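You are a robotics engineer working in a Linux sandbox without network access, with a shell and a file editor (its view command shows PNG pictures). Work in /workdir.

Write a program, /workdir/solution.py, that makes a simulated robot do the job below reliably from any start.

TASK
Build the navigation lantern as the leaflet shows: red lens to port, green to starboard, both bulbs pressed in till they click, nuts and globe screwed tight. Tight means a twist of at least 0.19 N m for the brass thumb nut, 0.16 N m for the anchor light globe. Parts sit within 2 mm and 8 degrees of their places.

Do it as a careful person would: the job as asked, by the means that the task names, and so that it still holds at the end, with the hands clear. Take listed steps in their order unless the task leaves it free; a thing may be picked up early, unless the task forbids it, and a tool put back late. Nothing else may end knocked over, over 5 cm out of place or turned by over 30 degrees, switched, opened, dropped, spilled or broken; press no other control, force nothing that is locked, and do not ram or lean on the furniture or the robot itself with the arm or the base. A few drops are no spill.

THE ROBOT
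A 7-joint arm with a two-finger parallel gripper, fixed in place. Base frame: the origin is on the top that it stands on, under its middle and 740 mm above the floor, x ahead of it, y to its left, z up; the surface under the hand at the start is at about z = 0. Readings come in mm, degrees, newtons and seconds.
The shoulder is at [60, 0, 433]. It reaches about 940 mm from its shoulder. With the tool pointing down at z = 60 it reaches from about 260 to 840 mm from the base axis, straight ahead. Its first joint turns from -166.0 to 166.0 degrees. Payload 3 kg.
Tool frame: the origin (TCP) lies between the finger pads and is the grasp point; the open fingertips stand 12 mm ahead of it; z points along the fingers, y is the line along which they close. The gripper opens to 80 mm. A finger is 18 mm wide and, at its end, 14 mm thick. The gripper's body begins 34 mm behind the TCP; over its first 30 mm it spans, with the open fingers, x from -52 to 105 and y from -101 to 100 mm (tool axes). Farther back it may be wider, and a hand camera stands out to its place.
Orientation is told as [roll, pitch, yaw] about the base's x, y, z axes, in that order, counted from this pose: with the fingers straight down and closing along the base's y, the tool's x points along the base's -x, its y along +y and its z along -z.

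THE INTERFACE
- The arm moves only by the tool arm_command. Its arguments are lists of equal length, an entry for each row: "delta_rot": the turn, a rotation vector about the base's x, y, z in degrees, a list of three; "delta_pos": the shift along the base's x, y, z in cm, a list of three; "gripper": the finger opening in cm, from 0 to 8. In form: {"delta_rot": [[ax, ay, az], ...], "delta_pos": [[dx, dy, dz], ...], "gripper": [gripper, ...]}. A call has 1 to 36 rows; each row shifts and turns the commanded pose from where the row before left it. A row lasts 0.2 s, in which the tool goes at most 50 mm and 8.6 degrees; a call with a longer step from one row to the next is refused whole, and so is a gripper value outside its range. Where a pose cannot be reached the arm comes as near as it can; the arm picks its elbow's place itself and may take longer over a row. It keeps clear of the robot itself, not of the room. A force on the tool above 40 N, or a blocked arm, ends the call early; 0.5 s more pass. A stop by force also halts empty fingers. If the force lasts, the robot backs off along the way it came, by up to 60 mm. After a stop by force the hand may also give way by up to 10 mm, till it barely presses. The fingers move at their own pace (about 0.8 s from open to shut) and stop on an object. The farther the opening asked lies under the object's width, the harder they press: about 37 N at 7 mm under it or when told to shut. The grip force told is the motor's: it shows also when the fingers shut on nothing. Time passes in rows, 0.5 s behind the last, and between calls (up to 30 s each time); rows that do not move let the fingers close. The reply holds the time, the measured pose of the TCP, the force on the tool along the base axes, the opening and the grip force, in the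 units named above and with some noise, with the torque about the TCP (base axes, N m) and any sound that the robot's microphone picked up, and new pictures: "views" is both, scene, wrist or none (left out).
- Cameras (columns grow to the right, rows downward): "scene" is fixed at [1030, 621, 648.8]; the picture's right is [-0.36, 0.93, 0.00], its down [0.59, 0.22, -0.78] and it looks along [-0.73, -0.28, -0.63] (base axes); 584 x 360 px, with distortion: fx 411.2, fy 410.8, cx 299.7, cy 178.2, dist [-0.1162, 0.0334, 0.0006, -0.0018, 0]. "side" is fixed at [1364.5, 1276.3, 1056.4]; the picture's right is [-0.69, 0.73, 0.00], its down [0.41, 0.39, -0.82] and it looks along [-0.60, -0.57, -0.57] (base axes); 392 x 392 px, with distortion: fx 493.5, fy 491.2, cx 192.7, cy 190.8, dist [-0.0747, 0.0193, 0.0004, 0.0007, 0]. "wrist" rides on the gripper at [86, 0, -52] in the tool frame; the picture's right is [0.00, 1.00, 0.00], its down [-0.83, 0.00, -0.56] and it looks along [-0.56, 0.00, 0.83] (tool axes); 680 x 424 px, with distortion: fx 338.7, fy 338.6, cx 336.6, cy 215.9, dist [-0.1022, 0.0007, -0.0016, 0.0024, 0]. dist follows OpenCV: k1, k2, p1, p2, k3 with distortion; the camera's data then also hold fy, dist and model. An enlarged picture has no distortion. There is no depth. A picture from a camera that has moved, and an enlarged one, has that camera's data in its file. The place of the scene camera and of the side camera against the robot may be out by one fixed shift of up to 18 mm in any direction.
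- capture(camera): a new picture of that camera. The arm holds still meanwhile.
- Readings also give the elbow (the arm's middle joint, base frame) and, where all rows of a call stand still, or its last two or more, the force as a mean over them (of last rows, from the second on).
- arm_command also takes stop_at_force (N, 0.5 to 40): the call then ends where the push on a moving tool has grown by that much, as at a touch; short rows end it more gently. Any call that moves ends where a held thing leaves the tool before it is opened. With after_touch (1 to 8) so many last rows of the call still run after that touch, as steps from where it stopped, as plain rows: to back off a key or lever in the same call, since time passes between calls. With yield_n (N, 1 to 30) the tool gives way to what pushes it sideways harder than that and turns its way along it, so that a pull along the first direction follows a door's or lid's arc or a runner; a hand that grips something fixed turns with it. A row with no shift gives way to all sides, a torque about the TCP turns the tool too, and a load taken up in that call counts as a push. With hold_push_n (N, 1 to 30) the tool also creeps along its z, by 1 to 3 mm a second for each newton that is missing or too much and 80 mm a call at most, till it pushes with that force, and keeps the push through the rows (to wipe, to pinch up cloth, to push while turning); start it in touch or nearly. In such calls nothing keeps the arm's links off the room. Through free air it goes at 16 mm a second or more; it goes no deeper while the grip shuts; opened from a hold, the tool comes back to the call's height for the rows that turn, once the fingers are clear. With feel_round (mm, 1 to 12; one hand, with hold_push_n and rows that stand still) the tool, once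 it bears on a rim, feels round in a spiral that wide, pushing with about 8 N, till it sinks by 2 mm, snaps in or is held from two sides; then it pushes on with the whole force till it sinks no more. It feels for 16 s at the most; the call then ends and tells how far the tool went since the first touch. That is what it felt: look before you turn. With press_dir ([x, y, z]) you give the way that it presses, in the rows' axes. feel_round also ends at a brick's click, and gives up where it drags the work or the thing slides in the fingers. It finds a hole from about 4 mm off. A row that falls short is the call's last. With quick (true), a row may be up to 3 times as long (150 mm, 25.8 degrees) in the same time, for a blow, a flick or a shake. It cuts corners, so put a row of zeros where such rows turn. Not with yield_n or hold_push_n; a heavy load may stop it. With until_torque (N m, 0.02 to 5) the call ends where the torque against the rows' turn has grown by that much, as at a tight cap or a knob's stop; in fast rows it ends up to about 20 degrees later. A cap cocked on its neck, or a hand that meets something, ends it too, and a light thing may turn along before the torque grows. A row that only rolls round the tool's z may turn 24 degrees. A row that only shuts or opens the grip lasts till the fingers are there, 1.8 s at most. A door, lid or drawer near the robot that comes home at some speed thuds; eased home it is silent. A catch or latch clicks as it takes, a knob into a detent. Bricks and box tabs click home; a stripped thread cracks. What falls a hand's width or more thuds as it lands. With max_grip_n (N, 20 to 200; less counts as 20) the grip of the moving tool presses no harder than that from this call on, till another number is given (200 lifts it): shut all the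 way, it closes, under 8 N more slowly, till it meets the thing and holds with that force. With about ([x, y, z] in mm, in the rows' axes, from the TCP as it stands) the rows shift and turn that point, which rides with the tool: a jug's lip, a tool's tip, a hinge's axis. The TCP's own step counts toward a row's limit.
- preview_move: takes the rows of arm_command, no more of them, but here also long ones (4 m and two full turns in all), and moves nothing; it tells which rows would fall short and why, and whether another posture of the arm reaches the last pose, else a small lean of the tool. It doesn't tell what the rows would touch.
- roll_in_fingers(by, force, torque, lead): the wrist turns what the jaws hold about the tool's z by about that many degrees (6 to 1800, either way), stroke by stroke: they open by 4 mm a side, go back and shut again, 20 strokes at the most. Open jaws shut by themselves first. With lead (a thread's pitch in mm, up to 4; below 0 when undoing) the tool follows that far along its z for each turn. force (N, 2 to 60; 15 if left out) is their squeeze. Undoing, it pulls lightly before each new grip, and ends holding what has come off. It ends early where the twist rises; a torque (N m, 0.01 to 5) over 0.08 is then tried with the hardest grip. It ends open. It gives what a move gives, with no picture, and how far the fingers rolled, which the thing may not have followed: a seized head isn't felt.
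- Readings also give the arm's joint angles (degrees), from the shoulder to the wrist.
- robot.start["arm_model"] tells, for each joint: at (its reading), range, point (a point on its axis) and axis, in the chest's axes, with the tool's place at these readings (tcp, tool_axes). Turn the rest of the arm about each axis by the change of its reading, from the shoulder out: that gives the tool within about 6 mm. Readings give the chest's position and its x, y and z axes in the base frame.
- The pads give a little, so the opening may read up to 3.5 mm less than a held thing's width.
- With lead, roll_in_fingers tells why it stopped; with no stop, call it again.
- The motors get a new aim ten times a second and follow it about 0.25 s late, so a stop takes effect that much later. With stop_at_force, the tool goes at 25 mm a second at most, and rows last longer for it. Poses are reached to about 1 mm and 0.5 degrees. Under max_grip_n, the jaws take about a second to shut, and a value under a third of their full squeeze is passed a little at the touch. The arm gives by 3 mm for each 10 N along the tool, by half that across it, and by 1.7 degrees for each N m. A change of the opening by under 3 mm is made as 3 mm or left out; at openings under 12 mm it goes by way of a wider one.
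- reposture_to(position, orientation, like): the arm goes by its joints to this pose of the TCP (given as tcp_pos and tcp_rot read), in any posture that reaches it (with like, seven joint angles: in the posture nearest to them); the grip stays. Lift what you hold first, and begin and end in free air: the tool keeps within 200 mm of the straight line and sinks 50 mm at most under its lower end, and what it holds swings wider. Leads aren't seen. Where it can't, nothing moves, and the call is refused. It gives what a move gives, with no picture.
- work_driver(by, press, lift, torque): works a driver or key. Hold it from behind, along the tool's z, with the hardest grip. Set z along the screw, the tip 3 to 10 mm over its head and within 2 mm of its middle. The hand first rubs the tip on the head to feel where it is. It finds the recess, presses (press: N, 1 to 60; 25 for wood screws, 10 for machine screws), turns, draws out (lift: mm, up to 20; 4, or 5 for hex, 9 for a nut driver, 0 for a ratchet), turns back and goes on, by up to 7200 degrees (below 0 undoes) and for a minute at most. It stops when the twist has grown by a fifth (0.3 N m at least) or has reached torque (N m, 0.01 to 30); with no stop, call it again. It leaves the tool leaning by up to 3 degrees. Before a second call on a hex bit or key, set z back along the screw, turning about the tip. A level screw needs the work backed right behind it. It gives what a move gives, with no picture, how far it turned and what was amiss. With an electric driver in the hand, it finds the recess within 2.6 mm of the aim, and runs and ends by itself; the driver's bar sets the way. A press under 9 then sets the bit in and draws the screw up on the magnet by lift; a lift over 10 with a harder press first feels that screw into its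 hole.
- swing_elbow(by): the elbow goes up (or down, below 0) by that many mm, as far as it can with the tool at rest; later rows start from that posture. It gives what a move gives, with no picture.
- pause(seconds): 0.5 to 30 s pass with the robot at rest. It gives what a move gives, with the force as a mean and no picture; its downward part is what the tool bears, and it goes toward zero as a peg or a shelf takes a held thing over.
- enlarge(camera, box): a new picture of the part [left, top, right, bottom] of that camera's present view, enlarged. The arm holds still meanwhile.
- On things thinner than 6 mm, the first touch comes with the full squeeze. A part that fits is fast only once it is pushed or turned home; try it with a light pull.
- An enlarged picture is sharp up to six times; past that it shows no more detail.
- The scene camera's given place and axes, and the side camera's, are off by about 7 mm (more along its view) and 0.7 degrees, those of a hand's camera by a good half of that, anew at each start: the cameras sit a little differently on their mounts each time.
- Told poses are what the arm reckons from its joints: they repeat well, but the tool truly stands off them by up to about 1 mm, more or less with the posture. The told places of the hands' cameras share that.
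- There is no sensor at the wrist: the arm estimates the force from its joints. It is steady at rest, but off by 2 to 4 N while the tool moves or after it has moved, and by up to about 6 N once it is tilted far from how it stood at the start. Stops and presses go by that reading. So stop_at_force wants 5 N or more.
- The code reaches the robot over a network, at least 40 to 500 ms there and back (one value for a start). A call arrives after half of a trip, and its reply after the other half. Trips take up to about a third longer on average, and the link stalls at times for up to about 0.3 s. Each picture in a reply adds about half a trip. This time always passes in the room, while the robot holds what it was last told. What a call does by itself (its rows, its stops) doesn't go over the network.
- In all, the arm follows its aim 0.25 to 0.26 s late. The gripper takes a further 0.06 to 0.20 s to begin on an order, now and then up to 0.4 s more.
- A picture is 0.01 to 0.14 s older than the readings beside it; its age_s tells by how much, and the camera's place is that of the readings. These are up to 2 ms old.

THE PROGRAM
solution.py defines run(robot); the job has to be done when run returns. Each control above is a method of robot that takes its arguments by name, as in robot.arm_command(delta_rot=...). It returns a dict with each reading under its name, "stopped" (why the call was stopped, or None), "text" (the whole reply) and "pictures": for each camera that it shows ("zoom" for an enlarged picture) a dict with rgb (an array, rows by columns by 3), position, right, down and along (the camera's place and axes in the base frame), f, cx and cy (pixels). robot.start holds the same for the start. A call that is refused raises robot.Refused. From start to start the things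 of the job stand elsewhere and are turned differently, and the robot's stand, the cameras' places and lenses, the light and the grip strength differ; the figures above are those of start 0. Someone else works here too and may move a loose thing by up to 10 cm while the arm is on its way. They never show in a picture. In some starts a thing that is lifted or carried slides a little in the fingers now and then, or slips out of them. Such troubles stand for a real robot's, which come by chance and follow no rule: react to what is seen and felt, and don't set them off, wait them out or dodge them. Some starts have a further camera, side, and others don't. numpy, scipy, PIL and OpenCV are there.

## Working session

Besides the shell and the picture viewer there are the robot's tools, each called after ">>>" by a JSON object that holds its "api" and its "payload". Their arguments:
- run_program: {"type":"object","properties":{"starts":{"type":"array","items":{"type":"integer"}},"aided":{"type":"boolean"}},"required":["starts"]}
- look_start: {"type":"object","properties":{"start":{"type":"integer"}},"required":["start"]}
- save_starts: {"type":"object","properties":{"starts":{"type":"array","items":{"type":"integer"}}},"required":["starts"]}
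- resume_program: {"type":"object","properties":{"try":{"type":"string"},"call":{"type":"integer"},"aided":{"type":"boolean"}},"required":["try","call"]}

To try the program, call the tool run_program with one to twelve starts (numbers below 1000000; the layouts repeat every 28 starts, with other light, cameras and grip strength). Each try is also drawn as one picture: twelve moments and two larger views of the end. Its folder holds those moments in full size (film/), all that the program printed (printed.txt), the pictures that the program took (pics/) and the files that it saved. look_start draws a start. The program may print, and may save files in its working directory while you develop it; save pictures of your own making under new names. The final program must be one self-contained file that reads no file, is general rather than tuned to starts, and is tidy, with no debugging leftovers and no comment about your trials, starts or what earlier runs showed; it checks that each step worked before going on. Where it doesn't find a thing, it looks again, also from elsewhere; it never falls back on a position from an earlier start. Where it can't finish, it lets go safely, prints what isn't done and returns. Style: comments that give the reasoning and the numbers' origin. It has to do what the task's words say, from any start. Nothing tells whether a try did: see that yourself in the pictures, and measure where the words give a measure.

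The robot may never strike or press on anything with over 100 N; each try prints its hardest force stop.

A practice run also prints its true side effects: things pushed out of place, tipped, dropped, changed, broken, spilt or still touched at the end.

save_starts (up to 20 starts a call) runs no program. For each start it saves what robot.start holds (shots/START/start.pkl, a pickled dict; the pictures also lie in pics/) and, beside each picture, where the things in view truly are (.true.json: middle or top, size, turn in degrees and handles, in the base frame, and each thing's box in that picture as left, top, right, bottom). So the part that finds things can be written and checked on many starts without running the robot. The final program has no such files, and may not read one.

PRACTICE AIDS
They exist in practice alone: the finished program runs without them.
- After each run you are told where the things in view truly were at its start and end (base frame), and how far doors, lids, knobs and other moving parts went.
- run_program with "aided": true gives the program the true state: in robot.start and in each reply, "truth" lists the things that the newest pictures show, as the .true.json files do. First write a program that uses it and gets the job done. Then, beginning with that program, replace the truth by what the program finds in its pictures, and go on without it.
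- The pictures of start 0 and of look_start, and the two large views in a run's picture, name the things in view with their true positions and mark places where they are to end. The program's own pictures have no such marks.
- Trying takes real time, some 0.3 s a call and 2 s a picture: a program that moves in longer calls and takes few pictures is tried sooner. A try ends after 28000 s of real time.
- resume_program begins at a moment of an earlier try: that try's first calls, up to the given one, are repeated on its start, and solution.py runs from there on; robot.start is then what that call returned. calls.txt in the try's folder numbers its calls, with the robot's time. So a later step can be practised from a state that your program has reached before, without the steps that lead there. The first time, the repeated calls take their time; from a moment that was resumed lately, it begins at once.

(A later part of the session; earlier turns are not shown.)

```bash
cd /workdir && cat src/60_bench.py src/70_hand.py
```

```text
# ---------------------------------------------------------------------------------------------
# Getting about and looking
# ---------------------------------------------------------------------------------------------

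class Part:
    """A part of the kit at pose T, with the scan that showed it and how sharply.

    A perched one has fallen on the lantern, where a scan can't tell of it.
    """

    def __init__(self, kind, T, scan=None, sharp=0.0, perched=False):
        self.kind, self.T, self.scan, self.sharp, self.perched = kind, T, scan, sharp, perched

    def middle(self):
        return carry(self.T, self.kind.shape.middle)


def about(point, v):
    """The small motion v with its turn about this point."""
    return pose(point) @ twist(v) @ pose(-np.asarray(point))


def around(point, radius):
    return point + radius * np.vstack([np.eye(3), -np.eye(3)])


# From CLOSE a picture shows the 10 cm round a part that it may have been moved by; from WIDE, half
# of the board. The SWEEP's places (foot's frame) cover the board and the table round it.
CLOSE, WIDE = 190, 320
SWEEP = [(-40, 280), (-30, -270), (0, 70), (0, -70), (-170, 90), (110, 0), (-170, -110),
         (-250, 320), (-250, -320), (100, 340), (100, -340)]


class Bench:
    """What is known of the table, with the means to move over it and to look at it."""

    def __init__(self, robot):
        self.robot, self.arm = robot, Arm(robot)
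        self.chain = self.arm.chain
        self.wide = View(robot.start["pictures"]["wrist"])
        self.on_tool = inv(self.arm.tool) @ self.wide.told
        self.mount = pose()  # how the hand's camera truly sits, against its told place
        self.foot = self.leaflet = self.khaki = self.lost = None
        self.loose, self.mounted = [], []
        self.failed = []  # tool poses in which a part could not be taken
        self.search_plate = False

    def lantern(self):
        """The foot and all that is on it by now, as shapes with their poses."""
        return ([(s, self.foot) for s in (FOOT, SOCKET, POSTS, PEDESTAL)]
                + [(p.kind.shape, p.T) for p in self.mounted])

    def furniture(self):
        return [(BASKET, self.foot), (STAND, pose()), self.leaflet]

    def ground(self, without=(), more=()):
        things = [(s, self.foot) for s in (BOARD_BLOCK, PLATE_BLOCK, HOLDERS)]
        things += [(p.kind.shape, p.T) for p in self.loose if p not in without]
        return Ground(self.foot, [carry(T, s.triangles)
                                  for s, T in [*things, *self.lantern(), *self.furniture(), *more]])

    def travel(self, T, q, ground, load=None):
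        """Goes to pose T in posture q over all that is on the table, with a load's points."""
        arm = self.arm
        # In rows the arm picks its own posture, so the way across is checked again after them.
        for _ in range(12):
            way = find_way(self.chain, ground, [arm.aim, T], [arm.joints, q], arm.width, load)
            if way and len(way[0]) == 1:
                if arm.jump(way[2][0], way[1]) and arm.along(way[2]):
                    return
                break
            # With no way from here, the arm's own choice of posture may yet take the hand higher;
            # once over the lantern, it also makes for the middle of its reach.
            out = (arm.aim[:3, 3] - self.chain.points[0]) * (1, 1, 0)
            aside = unit(out) * np.clip(500 - np.linalg.norm(out), -20, 20) * (arm.aim[2, 3] > 200)
            if not (arm.along(way[0] if way else [arm.aim, shifted(arm.aim, 30 * Z + aside)])
                    or arm.short):
                break
        raise Trouble(f"stopped on the way: {arm.stopped or 'none is free'}")

    def look(self, points=None):
        """An enlarged picture from the hand, of all that it sees or round these points."""
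        box = np.r_[0, 0, self.wide.size]
        if points is not None:
            uv = self.wide.pixels(carry(inv(self.arm.tool @ self.on_tool @ self.mount), points))
            half = self.wide.size / 2 * np.clip((np.ptp(uv, axis=0) / self.wide.size).max(), 0.2, 1)
            middle = np.clip((uv.min(0) + uv.max(0)) / 2, half, self.wide.size - half)
            box = np.r_[middle - half, middle + half]
        self.arm.note(self.robot.pause(seconds=0.5))
        reply = self.robot.enlarge(camera="wrist", box=box.round().astype(int).tolist())
        return self.seen(reply["pictures"]["zoom"])

    def seen(self, picture):
        """The view in a picture from the hand, placed by the tool's reading at rest.

        The picture's own axes are finer than that reading, but its place is a millimetre off it.
        """
        view = View(picture, self.arm.width)
        view.tool = pose(self.arm.tool[:3, 3], (view.told @ inv(self.on_tool))[:3, :3])
        view.told = view.tool @ self.on_tool
        view.camera = view.told @ self.mount
        return view

    def look_at(self, target, distance, ground, leans=(0, 15, 34), unlike=(), radius=None,
                side=(0, 0, 0)):
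        """Aims the camera at the target, from a given side or from the handiest new one."""
        camera = self.on_tool @ self.mount
        turns = [turn(Z, yaw) @ FINGERS_DOWN @ turn(Y, lean) @ turn(X, roll)
                 for yaw in range(0, 360, 15) for lean in leans for roll in (0, -20, 20)]
        T = np.array([pose(target - R @ carry(camera, [0, 0, distance]), R) for R in turns])
        cost, q = rate(self.chain, ground, raised(T, -20), 80)
        q, room = self.chain.solve(T, q)
        eyes = (T @ camera)[:, :3, 3]
        sight = target + unit(eyes - target)[:, None] * np.arange(45, distance, 5)[:, None]
        cost += 6 * (ground.height(sight, 14) > sight[..., 2]).any(1)
        cost += np.abs(q - self.arm.joints).max(1) / 60 + np.where(room > 2, 0, np.inf)
        cost -= 15 * unit(eyes - target) @ side
        for view in unlike:
            cost += 5 * np.maximum(0, T[:, :3, 1] @ view.tool[:3, 1])
        if cost.min() == np.inf:
            if distance > 600:
                raise Trouble("no place from which to look there")
            return self.look_at(target, distance + 70, ground, (0, 15, 34), unlike, radius, side)
        self.travel(T[cost.argmin()], q[cost.argmin()], ground)
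        self.open_wide()
        return self.look(radius and around(target, radius))

    def open_wide(self):
        if self.arm.opening < 80:
            self.arm.grip(80)

    def hand_in(self, view):
        """The fingers as something that hides what lies behind them."""
        return fingers(view.width), view.tool

    def sighting(self, view, shape, place, blockers=()):
        """A shape at pose place(x) in a view, behind the fingers and these shapes."""
        back = inv(view.camera)
        return Sighting(view, shape, lambda x: back @ place(x),
                        [(s, back @ T) for s, T in [self.hand_in(view), *blockers]])

    def fit(self, views, shape, T, spread, reach, blockers=(), prior=None):
        """A shape's pose near T in these views, and the share of its outline that they bear out.

        spread is in the base's axes. The pose is as the first view has it: in another posture
        the arm errs otherwise, by about a millimetre.
        """
        middle = carry(T, shape.middle)
        sightings = [self.sighting(v, shape, lambda x, i=i: shifted(
            about(middle, x[:6]) @ T, x[3 + 3 * i:6 + 3 * i] * (i > 0)), blockers)
            for i, v in enumerate(views)]
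        x = settle(sightings, np.r_[spread, np.ones(3 * len(views) - 3)], reach,
                   prior=prior and (lambda x: prior(about(middle, x[:6]) @ T)))
        seen = sum(s.seen for s in sightings)
        return about(middle, x[:6]) @ T, sum(s.support * s.seen for s in sightings) / max(seen, 60)

    # ----- The things that stay where they are -----

    def calibrate(self, views, reach, pads=False):
        """Finds the foot and the camera's true seat on the hand together, from several sides.

        The far plate alone can't tell a shift of the camera from a turn; the near pads settle it.
        """
        foot = self.foot

        def place(x, k):
            there = shifted(foot @ twist(x[6:12]), x[12 + 3 * k:15 + 3 * k])
            return views[k].camera @ inv(views[k].told @ twist(x[:6])) @ there

        sightings = [self.sighting(v, shape, lambda x, k=k: place(x, k), self.lantern())
                     for k, v in enumerate(views) for shape in (PLATE, LABELS)]
        faces = [(PAD_FACES, inv(self.on_tool @ self.mount))]
        sightings += [Sighting(v, PADS, lambda x: inv(self.on_tool @ twist(x[:6])), faces, 1, 80)
                      for v in views if pads]
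        # The camera is off by about 4 mm and 0.4 degrees, the foot stands flat on the table, and
        # the arm errs by some tenths of a millimetre from view to view.
        spread = np.r_[5, 5, 5, 0.6, 0.6, 0.6, 20, 20, 0.7, 0.001, 0.001, 5, [0.3] * 3 * len(views)]
        x = settle(sightings, spread, reach, np.r_[untwist(self.mount), 0 * spread[6:]],
                   lambda x: np.array([(foot @ twist(x[6:12]))[2, 3] / 0.5]))
        self.mount, self.foot = twist(x[:6]), foot @ twist(x[6:12])
        for v in views:
            v.camera = v.told @ self.mount
        return np.average([s.support for s in sightings], weights=[s.seen + 1 for s in sightings])

    def foot_in(self, view, blockers=()):
        """The foot's pose as this view has it: aiming by that takes the arm's own error out."""
        sightings = [self.sighting(view, shape, lambda x: self.foot @ twist(x),
                                   [*self.lantern(), *blockers]) for shape in (PLATE, LABELS)]
        return self.foot @ twist(settle(sightings, [1, 1, 0.7, 0.1, 0.1, 0.2], 2.5))

    def foot_has_moved(self, blockers=()):
        """Looks from over the lantern whether it has been pushed aside, and if so takes note."""
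        T, support = self.fit([self.look()], PLATE, self.foot, [10, 10, 0.5, 0.05, 0.05, 4], 14,
                              [*self.lantern(), *blockers])
        if support < 0.85 or near(T, self.foot, 3, 2):
            return False
        for part in self.mounted:
            part.T = T @ inv(self.foot) @ part.T
        self.foot = T
        return True

    def first_look(self):
        """Finds the foot from above all that stands on the table; gives the view."""
        arm, views = self.arm, []
        pictures = list(self.robot.start["pictures"].values())
        for tries in range(5):
            score, self.foot = max((find_foot(View(p)) for p in pictures), key=lambda f: f[0])
            # The foot itself scores 0.7 and more; anything else stays under 0.6.
            if score < 0.65:
                # Perhaps the arm hides it: look at the table a side at a time.
                bearing = heading(arm.tool[:3, 3]) + 50 * (-1) ** tries * (tries + 1)
                self.foot = pose(turn(Z, bearing) @ [480, 0, 0])
            ceiling = Ground(self.foot, [carry(self.foot, Shape(
                block(-520, 480, -720, 720, 0, LEAFLET_TOP + 5)).triangles)])
            views.append(self.look_at(carry(self.foot, [60, 0, 20]), 500, ceiling, (15, 34), views))
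            score, foot = find_foot(views[-1])
            if score > 0.65:
                self.foot = foot
                if self.calibrate(views[-1:], 14) > 0.6:
                    return views[-1]
            pictures = list(self.robot.capture(camera="scene")["pictures"].values())
        raise Trouble("the lantern's foot is nowhere to be seen")

    def orient(self):
        """Measures the foot, the camera's seat and the leaflet, and lists the loose parts."""
        views = [self.first_look()]

        def unsurveyed():
            # The leaflet stands just off the board's bow edge, up to 60 mm to either side.
            self.leaflet = leaflet_room(60), self.foot @ pose([BOARD[1] + 14, 0, 0])
            return self.ground(more=[(Shape(block(*BOARD, 0, TALLEST)), self.foot)])

        for leans, distance in (((34,), 260), ((0,), 220), ((0,), 220), ((0,), 220)):
            views.append(self.look_at(carry(self.foot, [0, 0, 30]), distance, unsurveyed(), leans,
                                      views[1:]))
            self.calibrate(views, 10)
        if self.calibrate(views[1:], 4, pads=True) < 0.7:
            raise Trouble("the pictures of the foot don't agree")
        views[0].camera = views[0].told @ self.mount
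        for x, y in SWEEP[:2]:
            views.append(self.look_at(carry(self.foot, [x, y, 20]), WIDE, unsurveyed(), (15, 34)))
        self.find_leaflet(views)
        for view in views[:0:-1]:
            self.notice(view)

    def find_leaflet(self, views):
        fits = []
        for side in (-45, -15, 15, 45):
            guess = self.foot @ pose([BOARD[1] + 30, side, 0])
            sightings = [self.sighting(v, LEAFLET, lambda x: guess @ twist(x), self.lantern())
                         for v in views]
            x = settle(sightings, [8, 20, 0.3, 0.05, 0.05, 3], 20)
            fits.append((np.average([s.support for s in sightings],
                                    weights=[s.seen + 1 for s in sightings]), guess @ twist(x)))
        support, T = max(fits, key=lambda f: f[0])
        if support > 0.8:
            self.leaflet = leaflet_room(3), T

    # ----- The loose parts -----

    def lay(self, kind, T, views, blockers):
        """Fits a part that rests on the table. Only on uneven ground can it lean."""
        spin = 0.01 if kind.turned and abs(T[2, 2]) > 0.9 else 8
        back, eye, middle = inv(self.foot), views[0].camera[:3, 3], carry(T, kind.shape.middle)
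        sunk = level_at(*carry(back, middle)[:2]) - carry(back @ T, kind.shape.corners)[:, 2].min()
        flat = shifted(T, (middle - eye) * sunk / (middle - eye)[2])
        best = self.fit(views, kind.shape, flat, [4, 4, 0.3, 0.05, 0.05, spin], 5, blockers)
        cloud = carry(back @ best[0], kind.cloud)
        if best[1] < 0.85 and (np.ptp(level_at(*cloud.T[:2])) or (clearances(cloud) < 4).sum() > 1):
            leaning = self.fit(views, kind.shape, best[0], [5, 5, 5, 10, 10, spin], 8, blockers,
                               lambda U: clearances(carry(back @ U, kind.cloud)).min(keepdims=True))
            if leaning[1] > best[1] + 0.1:
                return leaning[0], leaning[1] - 0.05
        return best

    def identify(self, scan, patch, former):
        """The part that a patch shows, or None. former are the parts that were thereabouts."""
        guesses = scan.guesses(patch)
        usual = {g.kind: g for g in guesses[::-1] if not g.kind.is_odd(g.T)}
        # Tried are the best guesses, each kind in its usual rest, and what was there before.
        tries = [(g.kind, g.T) for i, g in enumerate(guesses)
                 if g.gain > 0.5 * guesses[0].gain and (i < 4 or usual.get(g.kind) is g)]
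        tries += [(p.kind, p.T) for p in former if any(
            g.kind is p.kind and np.linalg.norm(p.middle() - carry(g.T, g.kind.shape.middle)) < 15
< truncated lines 285-461 >
...        plan = picks and planner(ground, part.kind, part.T, picks)
            if plan:
                return plan
        return None

    def rise(self, by=HOVER):
        """Goes straight up, or as far as the arm can."""
        arm = self.arm
        if not (arm.along(column(self.chain, arm.aim, arm.joints)[0][:int(by / 15) + 1], 20)
                or arm.short):
            raise Trouble(f"stopped on the way up: {arm.stopped}")

    def sink(self, T, q, slow, force=TOUCH):
        """Comes straight down to T, slowly for the last few mm; False if it touched on the way."""
        arm = self.arm
        way = [U for U in column(self.chain, T, q)[0][:0:-1]
               if T[2, 3] + slow < U[2, 3] < arm.aim[2, 3] - 5]
        # The arm stops a quarter of a second late: at 1.5 mm a row that adds only 6 N.
        poses = arm.legs([arm.aim, *way, raised(T, slow)], 5) + arm.between(raised(T, slow), T, 1.5)
        return arm.follow(poses, stop_at_force=force)

    def approach(self, part, planner, plan):
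        """Brings the hand over a part and looks again; gives the part and the carry for it."""
        kind = part.kind
        for _ in range(4):
            self.failed.append(part.T @ plan.reach)
            self.travel(*above(self.chain, self.failed[-1], plan.pick_q, HOVER), self.ground())
            self.failed.pop()
            self.open_wide()
            former, self.lost = part, part.middle()
            found = self.notice(self.look(around(former.middle(), kind.shape.radius + 25)), former)
            if former in self.loose:
                return former, plan
            found = [p for p in found if p.kind is kind]
            if not found:
                break
            part = min(found, key=lambda p: np.linalg.norm(p.middle() - former.middle()))
            if kind.turned:
                part.T = part.T @ pose(R=turn(Z, heading((inv(part.T) @ former.T)[:3, 0])))
            if near(part.T, former.T, 3, 6, kind.shape.middle):
                return part, plan
            part.T = kind.levelled(part.T)
            plan = self.plan(part, planner)
            if plan is None:
                break
        raise Trouble(f"the {kind.name} is no longer as it was seen")

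    def grasp(self, part, plan):
        """Comes down on a part from above, and shuts the fingers on it."""
        arm, reach = self.arm, part.T @ plan.reach
        arm.grip(plan.opening)
        self.sink(raised(reach, -1.5 * plan.touch), plan.pick_q, 6 if plan.touch else 1)
        if arm.tool[2, 3] - reach[2, 3] > 3 or arm.short:
            raise Trouble(f"the hand was stopped on its way down to the {part.kind.name}")
        arm.grip(0, max_grip_n=GRIP)
        if abs(arm.width - plan.width) > 3:
            arm.grip(plan.opening)
            raise Trouble(f"the fingers did not shut on the {part.kind.name}")
        # The pads centre the part and square it, but along them it stays where it stood.
        missed = untwist(inv(reach) @ arm.tool) * (1, 0, 1, 0, 1, 0)
        self.gripped, self.held_width = inv(plan.grasp @ twist(missed)), arm.width
        self.held, self.unsquared = Part(part.kind, self.gripped), inv(arm.tool) @ part.T

    def take(self, part, planner, plan):
        """Grips a loose part and lifts it; gives the carry."""
        part, plan = self.approach(part, planner, plan)
        self.failed.append(part.T @ plan.reach)
        self.grasp(part, plan)
        self.failed.pop()
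        self.loose.remove(part)
        self.lost = None
        if part.perched and self.is_fast():
            self.let_go()
            self.mounted.append(part)
            self.fresh = part
            raise Trouble(f"the {part.kind.name} is on its thread already")
        self.rise()
        return plan

    def holding(self):
        return self.held is not None and self.arm.width > max(2, 0.6 * self.held_width)

    def load(self):
        """The held part as something that hides what lies behind it."""
        return [(self.held.kind.shape, self.arm.tool @ self.held.T)]

    def is_fast(self):
        """Pulls lightly at the held part: True if it has caught on a thread.

        6 mm pull with 20 N; at 32 N the whole lantern would come along.
        """
        self.arm.line(raised(self.arm.tool, 6), 2)
        fast = self.arm.force[2] < -10
        if fast:
            self.arm.line(self.arm.tool)
        return fast

    def still_held(self):
        if not self.holding():
            raise Trouble(f"the {self.held.kind.name} has left the fingers")

    def inspect(self):
        """Measures how the held part sits in the fingers."""
        self.still_held()
        shape = self.held.kind.shape
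        view = self.look(around(carry(self.arm.tool @ self.held.T, shape.middle), shape.radius + 5))

        def fit(start, spread, reach):
            sighting = self.sighting(view, shape, lambda x: view.nearer(
                view.tool @ twist(x[:6]) @ start, shape, x[6]), self.lantern())
            x = settle([sighting], spread, reach)
            outline = sighting.rim.sum()
            return twist(x[:6]) @ start, sighting.support * min(1, outline / 40), outline

        # One picture tells little of depth, so the part is taken to be within about half a
        # millimetre of where it was gripped, unless it is clearly seen to have slid or swung.
        T, support, outline = fit(self.gripped, [0.7, 0.7, 0.4, 0.5, 1, 1.5, 1.5], 3)
        if outline < 35:
            return  # it is hidden, as a screen may be behind the large bulb
        if support < 0.8 or not near(T, self.gripped, 1.8, 2.5, shape.middle):
            down = -view.tool[2, :3] * (1, 0, 1)
            starts = [pose(down * by, turn(Y, swing)) @ self.gripped for by in (0, 4, 8)
                      for swing in range(-24, 25, 12)] + [self.unsquared]
            fits = [fit(start, [2, 0.7, 3, 1, 5, 3, 1], 4)
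                    for start in [self.gripped] + starts * (support < 0.8)]
            # Of fits that are about as good, the one that asks for the least swing is likeliest.
            slid = max(fits, key=lambda f: f[1] + 0.12 * (f is fits[0])
                       - apart(f[0], self.gripped)[1] / 400)
            if slid[1] > np.clip(support + 0.1, 0.6, max(0.7, support - 0.05)):
                T, support, _ = slid
                self.gripped = T
        if support > 0.55:
            self.held.T = T

    def replan(self, planner):
        """A carry for the held part as it sits in the fingers now."""
        kind, grasp = self.held.kind, inv(self.held.T)
        final = kind.fits(grasp, self.held_width)
        pick = Carry(0, grasp, grasp, 0, self.held_width, False, self.arm.joints, final)
        state = self.ground(), kind, self.arm.aim @ self.held.T, [pick]
        plan = planner(*state) or self.away_from(self.foot[:3, 3], 0)(*state) or self.anyhow(*state)
        if plan is None:
            raise Trouble(f"no place to put the {kind.name} down")
        return plan

    def bring(self, planner, plan):
        """Carries the held part over its target; gives the carry as it stands by then."""
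        kind, ground = self.held.kind, self.ground()
        self.inspect()
        for _ in range(4):
            if plan is None or not near(inv(plan.grasp), self.held.T, 4, 6):
                plan = self.replan(planner)
            # Its lower end stays 14 mm over all that is near its way down.
            cloud = carry(plan.target, kind.cloud)
            rise = ground.height(cloud, 14).max() + 14 - cloud[:, 2].min()
            self.travel(*above(self.chain, plan.put, plan.put_q, max(rise, 30)), ground,
                        carry(self.held.T, kind.cloud[::4]))
            self.inspect()
            if near(inv(plan.grasp), self.held.T, 4, 6):
                return plan
        raise Trouble(f"the {kind.name} keeps sliding in the fingers")

    def let_go(self):
        self.arm.grip(release_for(self.held_width))
        self.held = None

    def set_down(self, plan, early=5):
        """Lowers the held part till it touches the board, at most so many mm sooner than it
        should, and leaves it there.
        """
        arm, kind = self.arm, self.held.kind
        upright = plan.target[2, 2] > 0.9
        tool = plan.target @ inv(self.held.T) if upright else raised(plan.put, -2 * TIP_GAP)
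        self.sink(raised(tool, -4), plan.put_q, 9, 6)
        self.still_held()
        if arm.tool[2, 3] - tool[2, 3] > early:
            raise Trouble(f"the {kind.name} met something above the board")
        self.let_go()
        self.loose.append(Part(kind, plan.target))
        self.rise()

    def move(self, part, *planners):
        """Takes a part and sets it down as the first planner says that has a way; False if none."""
        for planner in planners:
            plan = self.plan(part, planner)
            if plan:
                self.set_down(self.bring(planner, self.take(part, planner, plan)))
                return True
        return False

    def dislodge(self, part):
        """Moves a part from its spot in any way that the hand can: at worst, under its shut tips."""
        if self.move(part, self.away_from(part.middle(), 100), self.anyhow):
            return
        arm, way = self.arm, choose_drag(self.chain, self.ground([part]), self.foot, part.kind, part.T)
        if way is None:
            self.failed.append(pose(part.middle()))
            raise Trouble(f"the hand can't get at the {part.kind.name}")
        T, q, shift = way
        arm.grip(0)
        self.travel(*above(self.chain, T, q, HOVER), self.ground())
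        self.sink(raised(T, -4), q, 8, 6)
        # 2 mm under the touch, the arm presses with 7 N.
        down = raised(arm.aim, -2)
        arm.follow(arm.legs([arm.aim, down, shifted(down, shift)], 2), stop_at_force=15)
        part.T = shifted(part.T, (arm.tool - down)[:3, 3] * (1, 1, 0))
        self.rise()

    def make_room(self, part, planner):
        """Sets aside the neighbour that keeps the hand from a part, the tallest first; if there is
        none such, the part itself.
        """
        others = [p for p in self.loose if 0 < np.linalg.norm(p.middle() - part.middle()) < 230]
        others.sort(key=lambda p: -p.middle()[2])
        if self.plan(part, planner, others):
            others.sort(key=lambda p: not self.plan(part, planner, [p]))
            if any(self.move(p, self.away_from(part.middle(), 230)) for p in others):
                return
        self.dislodge(part)

    def fetch(self, kind, seats):
        """Brings a part of this kind over one of the seats, held so that it can go in."""
        planner = self.toward(seats)
        for _ in range(9):
            part = self.find(kind)
            if part.perched:
                self.dislodge(part)
                continue
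            if kind in LENSES:
                self.tell_top(part)
            plan = self.plan(part, planner)
            if plan is None:
                self.make_room(part, planner)
                continue
            plan = self.bring(planner, self.take(part, planner, plan))
            if plan.final:
                return plan
            self.set_down(plan)
        raise Trouble(f"the {kind.name} never came to stand where it can be taken")

    def steer(self, T):
        """Comes down to T till the arm reads it within 0.3 mm sideways; gives the aim's offset.

        The joints stick a little, and come to rest otherwise after each small move up and down.
        """
        arm, offset = self.arm, np.zeros(3)
        for _ in range(4):
            miss = (arm.tool - T)[:3, 3] * (1, 1, 0)
            if np.linalg.norm(miss) < 0.3:
                break
            offset -= 0.5 * miss
            arm.follow([shifted(T, offset + 4 * Z), shifted(T, offset + 2 * Z), shifted(T, offset)])
        return offset

    def lower(self, tool, entry, home, feel):
        """Comes down toward a pose, feeling round where it meets the rim; True if it got in."""
        arm, felt = self.arm, not feel
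        over = raised(tool, entry + 3)
        if arm.line(over, 5, stop_at_force=TOUCH):
            arm.line(shifted(tool, self.steer(over) - 3 * Z), 1.5, stop_at_force=TOUCH)
        for _ in range(3):
            self.still_held()
            height = arm.tool[2, 3] - tool[2, 3]
            if height < home and felt or height > entry + 4:
                break
            arm.follow([arm.aim] * 2, hold_push_n=TOUCH, feel_round=2.5)
            felt = felt or "sank" in (arm.stopped or "")
            if arm.tool[2, 3] - tool[2, 3] > max(home, height - 1.5):
                break
        return felt and arm.tool[2, 3] - tool[2, 3] < home

    def put_in(self, plan, entry, home, feel=False):
        """Lowers the held part into its seat; gives the tool's pose for the part fully home.

        The part meets the seat's rim entry mm above that pose, and is in when under home mm.
        With feel, it has to be felt held from the sides as well.
        """
        arm, kind, top, aside = self.arm, self.held.kind, self.arm.aim[2, 3], np.zeros(3)
        bottom = kind.shape.corners[kind.shape.corners[:, 2] < 0.1]
        for _ in range(5):
            foot = self.foot_in(self.look(), self.load())
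            seat = foot @ inv(self.foot) @ plan.target
            tool = shifted(seat @ inv(self.held.T), aside)
            arm.line(raised(tool, top - tool[2, 3]))
            got_in = self.lower(tool, entry, home, feel)
            # With one end on the rim a part swings in the fingers and the hand sinks all the same.
            self.inspect()
            T = arm.tool @ self.held.T
            if got_in and carry(inv(seat) @ T, bottom)[:, 2].max() < home + 1.5:
                return raised(arm.tool, (seat - T)[2, 3])
            # It leans away from the end that is caught, and that is the way it has to go.
            lean = T[:3, 2] * (1, 1, 0)
            aside += 0.7 * unit(lean) * (np.linalg.norm(lean) > 0.03)
            if self.is_fast():
                return arm.tool
            arm.line(raised(arm.aim, top - arm.aim[2, 3]), 10)
            self.inspect()
        self.foot_has_moved(self.load())
        raise Trouble(f"the {kind.name} does not go into its place")

    def recover(self):
        """After a trouble: frees the hand, and sets down what it still holds."""
        arm = self.arm
        if self.held and not self.holding():
            self.held, self.lost = None, np.r_[arm.tool[:2, 3], 20]
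        if not self.held and arm.opening == 0:
            arm.grip(release_for(arm.width))
        if arm.aim[2, 3] < STUD_TOP + HOVER:
            self.rise()
        if self.held:
            self.notice(self.look(), hiding=self.load())
            aside = self.away_from(arm.tool[:3, 3], 50)
            # The spot has just been seen bare, so an early touch means that it hangs lower.
            self.set_down(self.bring(aside, None), early=30)

    def withdraw(self):
        self.recover()
        self.rise(150)
```

```bash
cd /workdir && sed -n 280,420p src/60_bench.py; sed -n 1,48p src/70_hand.py
```

```text
        # Tried are the best guesses, each kind in its usual rest, and what was there before.
        tries = [(g.kind, g.T) for i, g in enumerate(guesses)
                 if g.gain > 0.5 * guesses[0].gain and (i < 4 or usual.get(g.kind) is g)]
        tries += [(p.kind, p.T) for p in former if any(
            g.kind is p.kind and np.linalg.norm(p.middle() - carry(g.T, g.kind.shape.middle)) < 15
            for g in guesses)]
        blockers = self.lantern() + [(p.kind.shape, p.T) for p in self.loose]
        blockers += [(s, raised(self.foot, -1)) for s in (PLATE_BLOCK, HOLDERS)]
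        best = {}
        for kind, guess in tries:
            T, support = self.lay(kind, guess, [scan.view], blockers)
            match = scan.match(kind, T, 0, scan.evidence(kind, scan.left))
            score = support + match.purity + match.gain / max(guesses[0].gain, 1) / 2
            # One view can mistake a standing part for a lying one; two can't.
            for earlier in [p.scan for p in former if p.scan
                            and np.linalg.norm(p.middle() - carry(T, kind.shape.middle)) < 50][:1]:
                then = earlier.match(kind, T, 3)
                if then.purity > 0.4 and then.seen > 0.3:
                    both = self.lay(kind, T, [scan.view, earlier.view], blockers)
                    if both[1] > max(0.7, support - 0.15):
                        T, score = both[0], score + (both[1] + then.purity - 1) / 2
            score -= 0.2 * kind.is_odd(T)  # an odd rest needs better evidence
            if support > 0.65 and match.purity > 0.45:
                # Inner edges tell which way up a part is, but kinds differ in how well they show.
                inside = self.sighting(scan.view, kind.shape, lambda x: T, blockers).inside()
                if score + 0.6 * inside > best.get(kind, [0])[0]:
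                    part = Part(kind, kind.levelled(T), scan, scan.sharpness(match))
                    best[kind] = score + 0.6 * inside, score, part
        part = max(best.values(), key=lambda b: b[1])[2] if best else None
        # A lens's outline is the same either way up: it is taken to be as it was last known.
        for known in former:
            if (part and part.kind is known.kind in LENSES and part.T[:3, 2] @ known.T[:3, 2] < -0.5
                    and np.linalg.norm(part.middle() - known.middle()) < 30):
                part.T = part.T @ TOP_FOR_BOTTOM
        return part

    def tell_top(self, lens):
        """Looks at a lens's outer face, if that is up or level, to tell which end is its top."""
        face = lens.T[:3, 0]
        if face[2] > -0.5:
            view = self.look_at(carry(lens.T, [40, 0, 22]), 150, self.ground(), (-15, 0, 15, 34),
                                radius=35, side=face)
            T, support = self.lay(lens.kind, lens.T, [view], self.lantern())
            hiding = [self.hand_in(view), *self.lantern(), *self.furniture()]
            hiding += [(p.kind.shape, p.T) for p in self.loose if p is not lens]
            bottom, top = ribs_at_ends(view, T, hiding)
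            if support > 0.65 and bottom > 1.5 * top:
                lens.T = lens.T @ TOP_FOR_BOTTOM

    def notice(self, view, afresh=None, hiding=()):
        """Brings the list of loose parts up to date with a view; gives those found anew in it."""
        scan = Scan(view, self.foot, [self.hand_in(view), *self.lantern(), *self.furniture(),
                                      *hiding], self.khaki, self.search_plate)
        self.khaki, doubted, found = scan.khaki, {}, []
        for part in self.loose[:]:
            match = scan.match(part.kind, part.T, 4)
            if match.seen > 0.5 and not part.perched and (
                    part is afresh or match.purity < 0.4 or scan.sharpness(match) > 1.3 * part.sharp):
                self.loose.remove(part)
                doubted[part] = match.purity
            else:
                scan.explain(part.kind, part.T)
        for patch in scan.patches():
            part = self.identify(scan, patch, doubted)
            if part:
                found.append(part)
                self.loose.append(part)
                scan.explain(part.kind, part.T)
            else:
                scan.left &= ~patch
        # What still shows its colour, though no shape fitted it, stays on the list as it was.
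        self.loose += [part for part, purity in doubted.items() if purity > 0.4 and all(
            np.linalg.norm(part.middle() - p.middle()) > 30 for p in found)]
        return found

    def search_lantern(self, kind, ground):
        """Looks for a part that has fallen on the lantern or against it, where colours tell
        nothing: by its edges, in three views.
        """
        centre, views = carry(self.foot, [0, 0, 70]), []
        for _ in range(3):
            views.append(self.look_at(centre, 250, ground, (15, 34), views, radius=95))
            self.notice(views[-1])
        others = [(p.kind.shape, p.T) for p in self.loose + self.mounted]
        known = [*self.lantern(), *others, (PLATE_BLOCK, self.foot), (LABELS, self.foot)]
        fits = [self.fit(views, kind.shape, T, [5, 5, 5, 12, 12, 12], 6, known)
                for T in fallen_poses(views, known, kind, self.ground(), centre)[:12]]
        for T, support in sorted(fits, key=lambda f: -f[1]):
            part = Part(kind, kind.levelled(T), perched=True)
            if support > 0.7 and all(np.linalg.norm(part.middle() - carry(U, shape.middle)) > 8
                                     for shape, U in others):
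                self.loose.append(part)
                return part
        return None

    def find(self, kind):
        """A loose part of this kind, seen just now from close by; last, one that gave trouble."""
        def effort(part):
            failures = sum(np.linalg.norm(part.middle() - T[:3, 3]) < 30 for T in self.failed)
            return np.linalg.norm(part.middle() - self.arm.tool[:3, 3]) + 500 * failures

        for part in [p for p in self.loose if p.perched]:
            self.loose.remove(part)
            self.lost = part.middle()
        visits, strayed = [], self.lost is not None
        # A part that was lost over the lantern is soon looked for on it; any other, later.
        soon = strayed and np.linalg.norm((self.lost - self.foot[:3, 3])[:2]) < 120
        for looks in range(22):
            missing = strayed or looks > 1
            self.search_plate = missing and kind.colours == ["pale"]
            ground = self.ground(more=[(OVER_LANTERN, self.foot)] * missing)
            part = looks in (2 if soon else 11, 21) and self.search_lantern(kind, ground)
            if part:
                self.lost = None
                return part
            # Where it was seen, where it was lost, what could be mistaken for it, and all over:
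            # for each place, the distance to look from and the looks it gets in a round.
            parts = sorted(self.loose, key=effort)
            places = [(p.middle(), CLOSE, 3, p) for p in parts if p.kind is kind]
            places += [(self.lost, WIDE, 2, None)] * (self.lost is not None)
            places += [(p.middle(), CLOSE, 1, p) for p in parts if p.kind is not kind
                       and p.kind.colours[0] == kind.colours[0]]
            places += [(carry(self.foot, [x, y, 20]), WIDE, 1, None) for x, y in SWEEP]
            earlier = [[view for there, far, view in visits
                        if far == distance and np.linalg.norm(there - place) < 30]
                       for place, distance, _, _ in places]
            k = np.argmin([len(views) // place[2] for views, place in zip(earlier, places)])
            place, distance, _, part = places[k]
            view = self.look_at(place, distance, ground, unlike=earlier[k], radius=part and 100)
            visits.append((place, distance, view))
            self.lost = place if part and part.kind is kind else self.lost
            found = [p for p in self.notice(view, part) if p.kind is kind and p.sharp > 0.9
                     and np.linalg.norm(p.middle() - place) < 120]
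            if part and found:
                self.lost = None
                return min(found, key=lambda p: np.linalg.norm(p.middle() - place))
        raise Trouble(f"no {kind.name} is to be seen")
# ---------------------------------------------------------------------------------------------
# Taking parts, carrying them and putting them in
# ---------------------------------------------------------------------------------------------

GRIP = 30  # N: enough to push a part home, and short of the full squeeze
TOUCH = 8  # N: twice what the force reading errs while the arm moves


class Hand(Bench):
    """Moves parts. held is the part in the fingers, with its pose in the tool's frame as last
    seen; gripped is that pose as it was taken, or where it has slid to since; unsquared is what
    it would be if the pads had not turned the part. fresh is the part that has been left on the
    lantern in the present step.

    A planner takes the ground, a kind, its pose and the possible picks, and gives a carry or None.
    """

    def __init__(self, robot):
        super().__init__(robot)
        self.held = self.gripped = self.unsquared = self.fresh = None
        self.held_width = 0.0

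    def toward(self, seats):
        return lambda ground, kind, T, picks: choose_carry(self.chain, ground, self.foot, kind, T,
                                                           seats, picks)

    def away_from(self, point, distance):
        def planner(ground, kind, T, picks):
            spots, cost = free_spots(self.chain, ground, self.foot, carry(T, kind.shape.middle))
            cost = cost + 10 * (np.linalg.norm((spots - point)[:, :2], axis=1) < distance)
            return next((option for rest in range(len(kind.rests)) for option in
                         set_downs(self.chain, ground, kind, picks, rest, spots, cost)), None)
        return planner

    def anyhow(self, ground, kind, T, picks):
        spots = free_spots(self.chain, ground, self.foot, carry(T, kind.shape.middle))
        return next(iter(tumbles(self.chain, ground, kind, picks[0], *spots)), None)

    def plan(self, part, planner, without=()):
        """A carry for a loose part, by a square grasp if there is one, and not one that failed."""
        ground = self.ground([part, *without])
        for awkward in (False, True):
            picks = [p for p in list_picks(self.chain, ground, part.kind, part.T, awkward)
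                     if not any(near(part.T @ p.reach, T, 8, 10) for T in self.failed)]
            plan = picks and planner(ground, part.kind, part.T, picks)
            if plan:
                return plan
        return None
```

```bash
cd /workdir && cat src/80_job.py src/90_run.py src/dev_log.py
```

```text
# ---------------------------------------------------------------------------------------------
# The leaflet's steps
# ---------------------------------------------------------------------------------------------

NUT_PITCH, GLOBE_PITCH = 1.0, 3.0
# The task asks for 0.19 and 0.16 N m; the torque reading wavers by about 0.06 N m.
NUT_TWIST, GLOBE_TWIST = 0.25, 0.35
# The seventh joint turns from -209 to 119 degrees: a stroke uses most of that.
WRIST_MIDDLE, STROKE = -45.0, 280.0


def any_way_round(T):
    return [T @ pose(R=turn(Z, a)) for a in range(0, 360, 15)]


class Job(Hand):
    """Seats are given in the foot's frame. regrip is the carry that takes the fresh part again."""

    def __init__(self, robot):
        super().__init__(robot)
        self.regrip = None

    def attempt(self, action, *arguments):
        """Does something, and after a trouble clears up and begins it again."""
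        self.fresh = None
        for tries in range(10):
            try:
                if tries:
                    self.recover()
                action(*arguments)
                return True
            # A view that shows nothing of a shape leaves a fit without numbers.
            except (Trouble, self.robot.Refused, np.linalg.LinAlgError) as trouble:
                print("Trouble:", trouble)
        return False

    def leave(self, plan):
        """Lets go of a part that is in its seat, and counts it to the lantern."""
        self.fresh, grasp = Part(self.held.kind, plan.target), inv(self.held.T)
        self.regrip = plan._replace(reach=grasp, grasp=grasp, touch=False, pick_q=plan.put_q,
                                    opening=release_for(self.held_width))
        self.mounted.append(self.fresh)
        self.let_go()
        self.rise(45)

    def over(self, point, unlike):
        """Goes 30 mm above a point on the lantern, turned away from some poses.

        Gives the pose in which the fingers point straight down at it.
        """
        T = np.array(any_way_round(pose(carry(self.foot, point), FINGERS_DOWN)))
        q, room = self.chain.solve(T)
        cost = abs(q - self.arm.joints).max(1) + 100 * np.maximum(0, 5 - room)
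        for U in unlike:
            cost += 400 * (T[:, :3, 0] @ U[:3, 0] > 0)
        self.travel(*above(self.chain, T[cost.argmin()], q[cost.argmin()], 30), self.ground())
        self.open_wide()
        return T[cost.argmin()]

    def measure(self, name, point, fit, unlike=()):
        """What fit() finds from over a point of the lantern, from a side where it shows well.

        Also gives how the hand is turned there, with the fingers straight down.
        """
        sides = [pose(R=R) for R in unlike]
        for _ in range(3):
            sides.append(self.over(point, sides))
            support, found = fit()
            if support > 0.6:
                return found, sides[-1][:3, :3]
        if not self.foot_has_moved() and self.fresh:
            self.mounted.remove(self.fresh)
            self.fresh, self.lost = None, self.fresh.middle()
        raise Trouble(f"the {name} is not to be seen in its place")

    def pose_of(self, part, unlike=()):
        """Looks at a part on the lantern; gives its true pose, and how the hand is turned."""
        shape = part.kind.shape
        bottom = shape.middle * (1, 1, 0)
        others = [(s, T) for s, T in self.lantern() if T is not part.T]

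        def fit():
            view, fits = self.look(around(part.middle(), shape.radius + 12)), []
            for high in (0, 4, 8):
                sighting = self.sighting(view, shape, lambda x: view.nearer(
                    part.T @ about(bottom, x[:6]), shape, x[6]), others)
                x = settle([sighting], [0.5, 0.5, 8, 3, 3, 1, 1.5], 3, high * np.eye(7)[2])
                fits.append((sighting.support * min(1, sighting.seen / 60),
                             part.T @ about(bottom, x[:6])))
            return max(fits, key=lambda f: f[0])

        top = carry(inv(self.foot) @ part.T, bottom + (shape.corners[:, 2].max() + 10) * Z)
        return self.measure(part.kind.name, top, fit, unlike)

    def slot_in(self, kind, seat, entry):
        """Sets in a part that only stands in its seat; one that stays high is set in afresh."""
        if not self.fresh:
            plan = self.fetch(kind, self.foot @ seat[None])
            self.put_in(plan, entry, 1.8)
            self.leave(plan)
        for tries in range(3):
            # From one side a lean can pass for height, so what seems high gets a second look.
            turns, plan = [], self.regrip
            for _ in range(2):
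                T, R = self.pose_of(self.fresh, turns)
                turns.append(R)
                # The task allows 2 mm and 8 degrees. A screen has 3 degrees of play in its slot.
                if (T - self.fresh.T)[2, 3] < 1.5 + 0.25 * tries and angle(T[:3, 2], Z) < 6:
                    return
            self.travel(*above(self.chain, T @ plan.reach, plan.pick_q, 45), self.ground())
            self.grasp(Part(kind, T), plan)
            self.mounted.remove(self.fresh)
            self.fresh = None
            self.rise(45)
            self.inspect()
            self.put_in(plan, entry, 1.8)
            self.leave(plan)
        raise Trouble(f"the {kind.name} does not stay down in its place")

    def press_in(self, kind, seat):
        """Sets a bulb into its socket and presses it, harder each time, till it clicks."""
        arm = self.arm
        if not self.fresh:
            plan = self.fetch(kind, self.foot @ any_way_round(seat))
            arm.sounds.clear()
            home = self.put_in(plan, 13, 8)
            for force in (24, 30, 37):
                if "snap" in arm.sounds:
                    break
                # The arm gives by 0.3 mm to the newton: the aim has to lie that far under the seat.
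                arm.line(raised(home, -0.3 * force - 3), 1, stop_at_force=force,
                         max_grip_n=force + 8)
                if not arm.stopped:
                    arm.line(raised(arm.tool, 0.3 * arm.force[2]))
                self.still_held()
            if "snap" not in arm.sounds:
                raise Trouble(f"the {kind.name} does not click")
            self.leave(plan)

    # ----- The nuts and the globe -----

    def nut_gap(self, stud):
        """How far a nut stands above where it would meet a level deck (below zero if it has
        tipped the deck), and the tool's pose for turning it.
        """
        # From 17 mm over the deck the pads cover the knurl all the way down the stud.
        point = stud[:3, 3] + (DECK_TOP + 17) * Z

        def fit():
            foot, fits = self.foot_in(self.look()), []
            view = self.look(np.vstack([around(carry(foot @ stud, [0, 0, STUD_TOP]), 25),
                                        around(carry(foot, [0, 0, DECK_SEAT]), 45)]))

            # The unknowns: the foot's error (3), the deck's pose (6), the gap, the nut's size.
            def deck(x):
                # It tips about the lenses' edge, so its middle rises by 0.7 mm to the degree.
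                rise = 0.7 * np.linalg.norm(x[6:8])
                return foot @ pose(x[:3] + (DECK_SEAT + rise) * Z) @ twist(x[3:9])

            def nut(x):
                return view.nearer(foot @ pose(x[:3] + (DECK_TOP + x[9]) * Z) @ stud, NUT, x[10])

            for gap in (0, 2.5, 5, 7.5):
                x = gap * np.eye(11)[9]
                sightings = [self.sighting(view, DECK, deck, [(NUT, nut(x))]),
                             self.sighting(view, NUT, nut)]
                x = settle(sightings, [0.3, 0.3, 0.3, 0.3, 0.3, 0.2, 1.5, 1.5, 0.4, 20, 3], 3, x)
                fits.append((sightings[1].support, (x[9], carry(foot, point + x[:3]))))
            return max(fits, key=lambda f: f[0])

        (gap, place), R = self.measure("nut", point, fit)
        return gap, pose(place, R)

    def stroke(self, T, by, grip, **options):
        """Winds the open hand back, grips the nut, bears down by its lead, turns it and opens.

        Gives why the turn was stopped, or None.
        """
        def rolled(start, by):
            # A row that only rolls may turn 24 degrees.
            n = int(abs(by) / 23) + 1
            return [start @ pose(R=turn(Z, by * k / n)) for k in range(n + 1)]

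        arm, opening = self.arm, self.arm.opening
        wind = rolled(pose(T[:3, 3], arm.aim[:3, :3]), WRIST_MIDDLE - by / 2 - arm.joints[6])
        if arm.follow(wind + wind[-1:], [opening] * len(wind) + [0], max_grip_n=grip):
            arm.follow(rolled(raised(arm.aim, -NUT_PITCH * by / 360), by), **options)
        stopped = arm.stopped
        arm.grip(opening)
        return stopped

    def turn_nut(self, T, by, grip):
        """Lowers the open fingers round a nut, and turns it by so many degrees."""
        self.arm.grip(34)
        if not self.arm.line(T, 5, stop_at_force=TOUCH):
            raise Trouble("the fingers don't get round the nut")
        count = int(abs(by) / STROKE) + 1
        for _ in range(count):
            if self.stroke(T, by / count, grip):
                raise Trouble("the hand was stopped while it turned the nut")

    def put_nut(self, stud):
        """Puts a nut on and spins it down to half a millimetre over the deck.

        The studs stand outside the lenses that bear the deck: one nut tightened alone would tip it.
        """
        if not self.fresh:
            plan = self.fetch(THUMB_NUT, self.foot @ any_way_round(raised(stud, DECK_TOP)))
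            self.put_in(plan, 11, 10, feel=True)
            self.leave(plan)
        for _ in range(6):
            gap, T = self.nut_gap(stud)
            if -0.2 < gap < 1:
                return
            # A long way is cut a little short, since the thread may catch early.
            self.turn_nut(T, (gap - 0.5 - 0.1 * max(gap, 0)) * 360 / NUT_PITCH, 20)
        raise Trouble("the nut does not run down its stud")

    def tighten_nut(self, stud):
        """Turns a nut on till the fingers slip on its knurl, then measures the twist.

        At this grip they slip at 0.3 to 0.4 N m, which is a surer limit than the torque reading.
        """
        gap, T = self.nut_gap(stud)
        # The deck and the lenses take up about 200 degrees before the nut is tight.
        self.turn_nut(T, max(gap, 0) * 360 / NUT_PITCH + 270, 34)
        if not any("torque" in (self.stroke(T, STROKE, 34, until_torque=NUT_TWIST) or "")
                   for _ in range(4)):
            raise Trouble("the nut does not get tight")

    def put_globe(self):
        """Puts the globe on and turns it till it is down and the twist has risen twice running."""
        arm, firm = self.arm, False
        if not self.fresh:
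            plan = self.fetch(ANCHOR_GLOBE, self.foot @ any_way_round(pose([0, 0, DECK_TOP])))
            self.put_in(plan, 13, 11, feel=True)
            self.leave(plan)
        for _ in range(4):
            T, R = self.pose_of(self.fresh)
            gap = (T - self.fresh.T)[2, 3]
            if firm and gap < 2.5:
                return
            arm.grip(64, max_grip_n=200)
            if not arm.line(pose(carry(T, [0, 0, 45]), R), 5, stop_at_force=TOUCH):
                raise Trouble("the fingers don't get round the globe")
            firm = all(arm.tighten(by, GLOBE_PITCH, GLOBE_TWIST)
                       for by in (360 * max(gap, 0) / GLOBE_PITCH + 360, 180))
        raise Trouble("the globe does not get tight")

    def steps(self):
        """What the leaflet shows, in its order."""
        def lens(bearing):
            return pose([0, 0, FLOOR], turn(Z, bearing))

        places, rim = ("bow", "port", "starboard"), RIM - FLOOR
        yield "find the lantern's foot and its parts", self.orient
        yield "press the large bulb in", self.press_in, LARGE_BULB, pose([0, 0, FLOOR])
        yield "set the port screen in", self.slot_in, LIGHT_SCREEN, SLOTS[1], rim
        yield "set the starboard screen in", self.slot_in, LIGHT_SCREEN, SLOTS[2], rim
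        yield "set the red lens in to port", self.slot_in, RED_LENS, lens(SECTOR / 2), rim
        yield "set the green lens in to starboard", self.slot_in, GREEN_LENS, lens(-SECTOR / 2), rim
        yield "set the stern lens in", self.slot_in, STERN_LENS, lens(180), rim
        yield "put the deck on", self.slot_in, LANTERN_DECK, pose([0, 0, DECK_SEAT]), 16
        for place, stud in zip(places, STUDS):
            yield f"put the {place} nut on", self.put_nut, stud
        for again in ("", " again, as the deck has settled"):
            for place, stud in zip(places, STUDS):
                yield f"tighten the {place} nut{again}", self.tighten_nut, stud
        yield "press the small bulb in", self.press_in, SMALL_BULB, pose([0, 0, DECK_TOP])
        yield "screw the globe on", self.put_globe
def run(robot):
    job = Job(robot)
    steps = list(job.steps())
    while steps and job.attempt(*steps[0][1:]):
        print("Done:", steps.pop(0)[0])
    if steps:
        print("Not done:", "; ".join(step[0] for step in steps))
    job.attempt(job.withdraw)
import pickle, time, traceback
np.set_printoptions(precision=2, suppress=True, linewidth=200)
class Spy:
    """dev only: records all calls"""
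    def __init__(self, robot):
        self._r = robot; self.start = robot.start; self.Refused = robot.Refused; self.log = [('start', {}, robot.start)]
        self._f = open('trace.txt', 'w'); self._p = open('log.pkl', 'wb'); pickle.dump(self.log[0], self._p); self.n = 0; self.t = 0
    def say(self, *a):
        print('   #', *a, file=self._f, flush=True)
    def __getattr__(self, name):
        fn = getattr(self._r, name)
        def call(**kw):
            self.n += 1
            short = {k: v for k, v in kw.items() if k not in ('delta_pos', 'delta_rot', 'gripper', 'like')}
            for k in ('position', 'orientation', 'box'):
                if k in short: short[k] = np.round(short[k], 1).tolist()
            if 'delta_pos' in kw:
                short = dict(n=len(kw['gripper']), d=np.round(np.sum(kw['delta_pos'], 0) * 10, 1).tolist(), r=np.round(np.sum(kw['delta_rot'], 0), 1).tolist(), g=round(kw['gripper'][-1] * 10, 1), **short)
            try: r = fn(**kw)
            except Exception as e:
                print(self.n, name, short, 'REFUSED', e, file=self._f, flush=True); pickle.dump((name, kw, None), self._p); raise
            known = ('time', 'tcp_pos', 'tcp_rot', 'wrist_force', 'wrist_torque', 'width', 'grasp_force', 'joint angles', 'elbow', 'chest position', 'chest axes', 'text', 'pictures', 'truth', 'stopped', "joints allow a turn about the tool's z of")
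            extra = [l for l in r['text'].split('\n') if l.split(':')[0] not in known and not l.startswith(('zoom', 'wrist', 'scene', 'side', 'picture'))]
            s = ''; self.t = r.get('time', 0)
            if 'tcp_pos' in r and name not in ('enlarge', 'capture'): s = 't%.0f p%s r%s F%s M%s w%s g%s' % (r['time'], r['tcp_pos'], r['tcp_rot'], r['wrist_force'], r['wrist_torque'], r['width'], r['grasp_force'])
            print(self.n, name, str(short).replace("'", '').replace(', ', ','), '->', s.replace(', ', ','), r['stopped'] or '', ' | '.join(extra), file=self._f, flush=True)
            r2 = dict(r)
            if 'pictures' in r2: r2['pictures'] = {k: dict(v, rgb=cv2.imencode('.png', v['rgb'])[1]) for k, v in r2['pictures'].items()}
            pickle.dump((name, kw, r2), self._p); self._p.flush()
            return r
        return call
```

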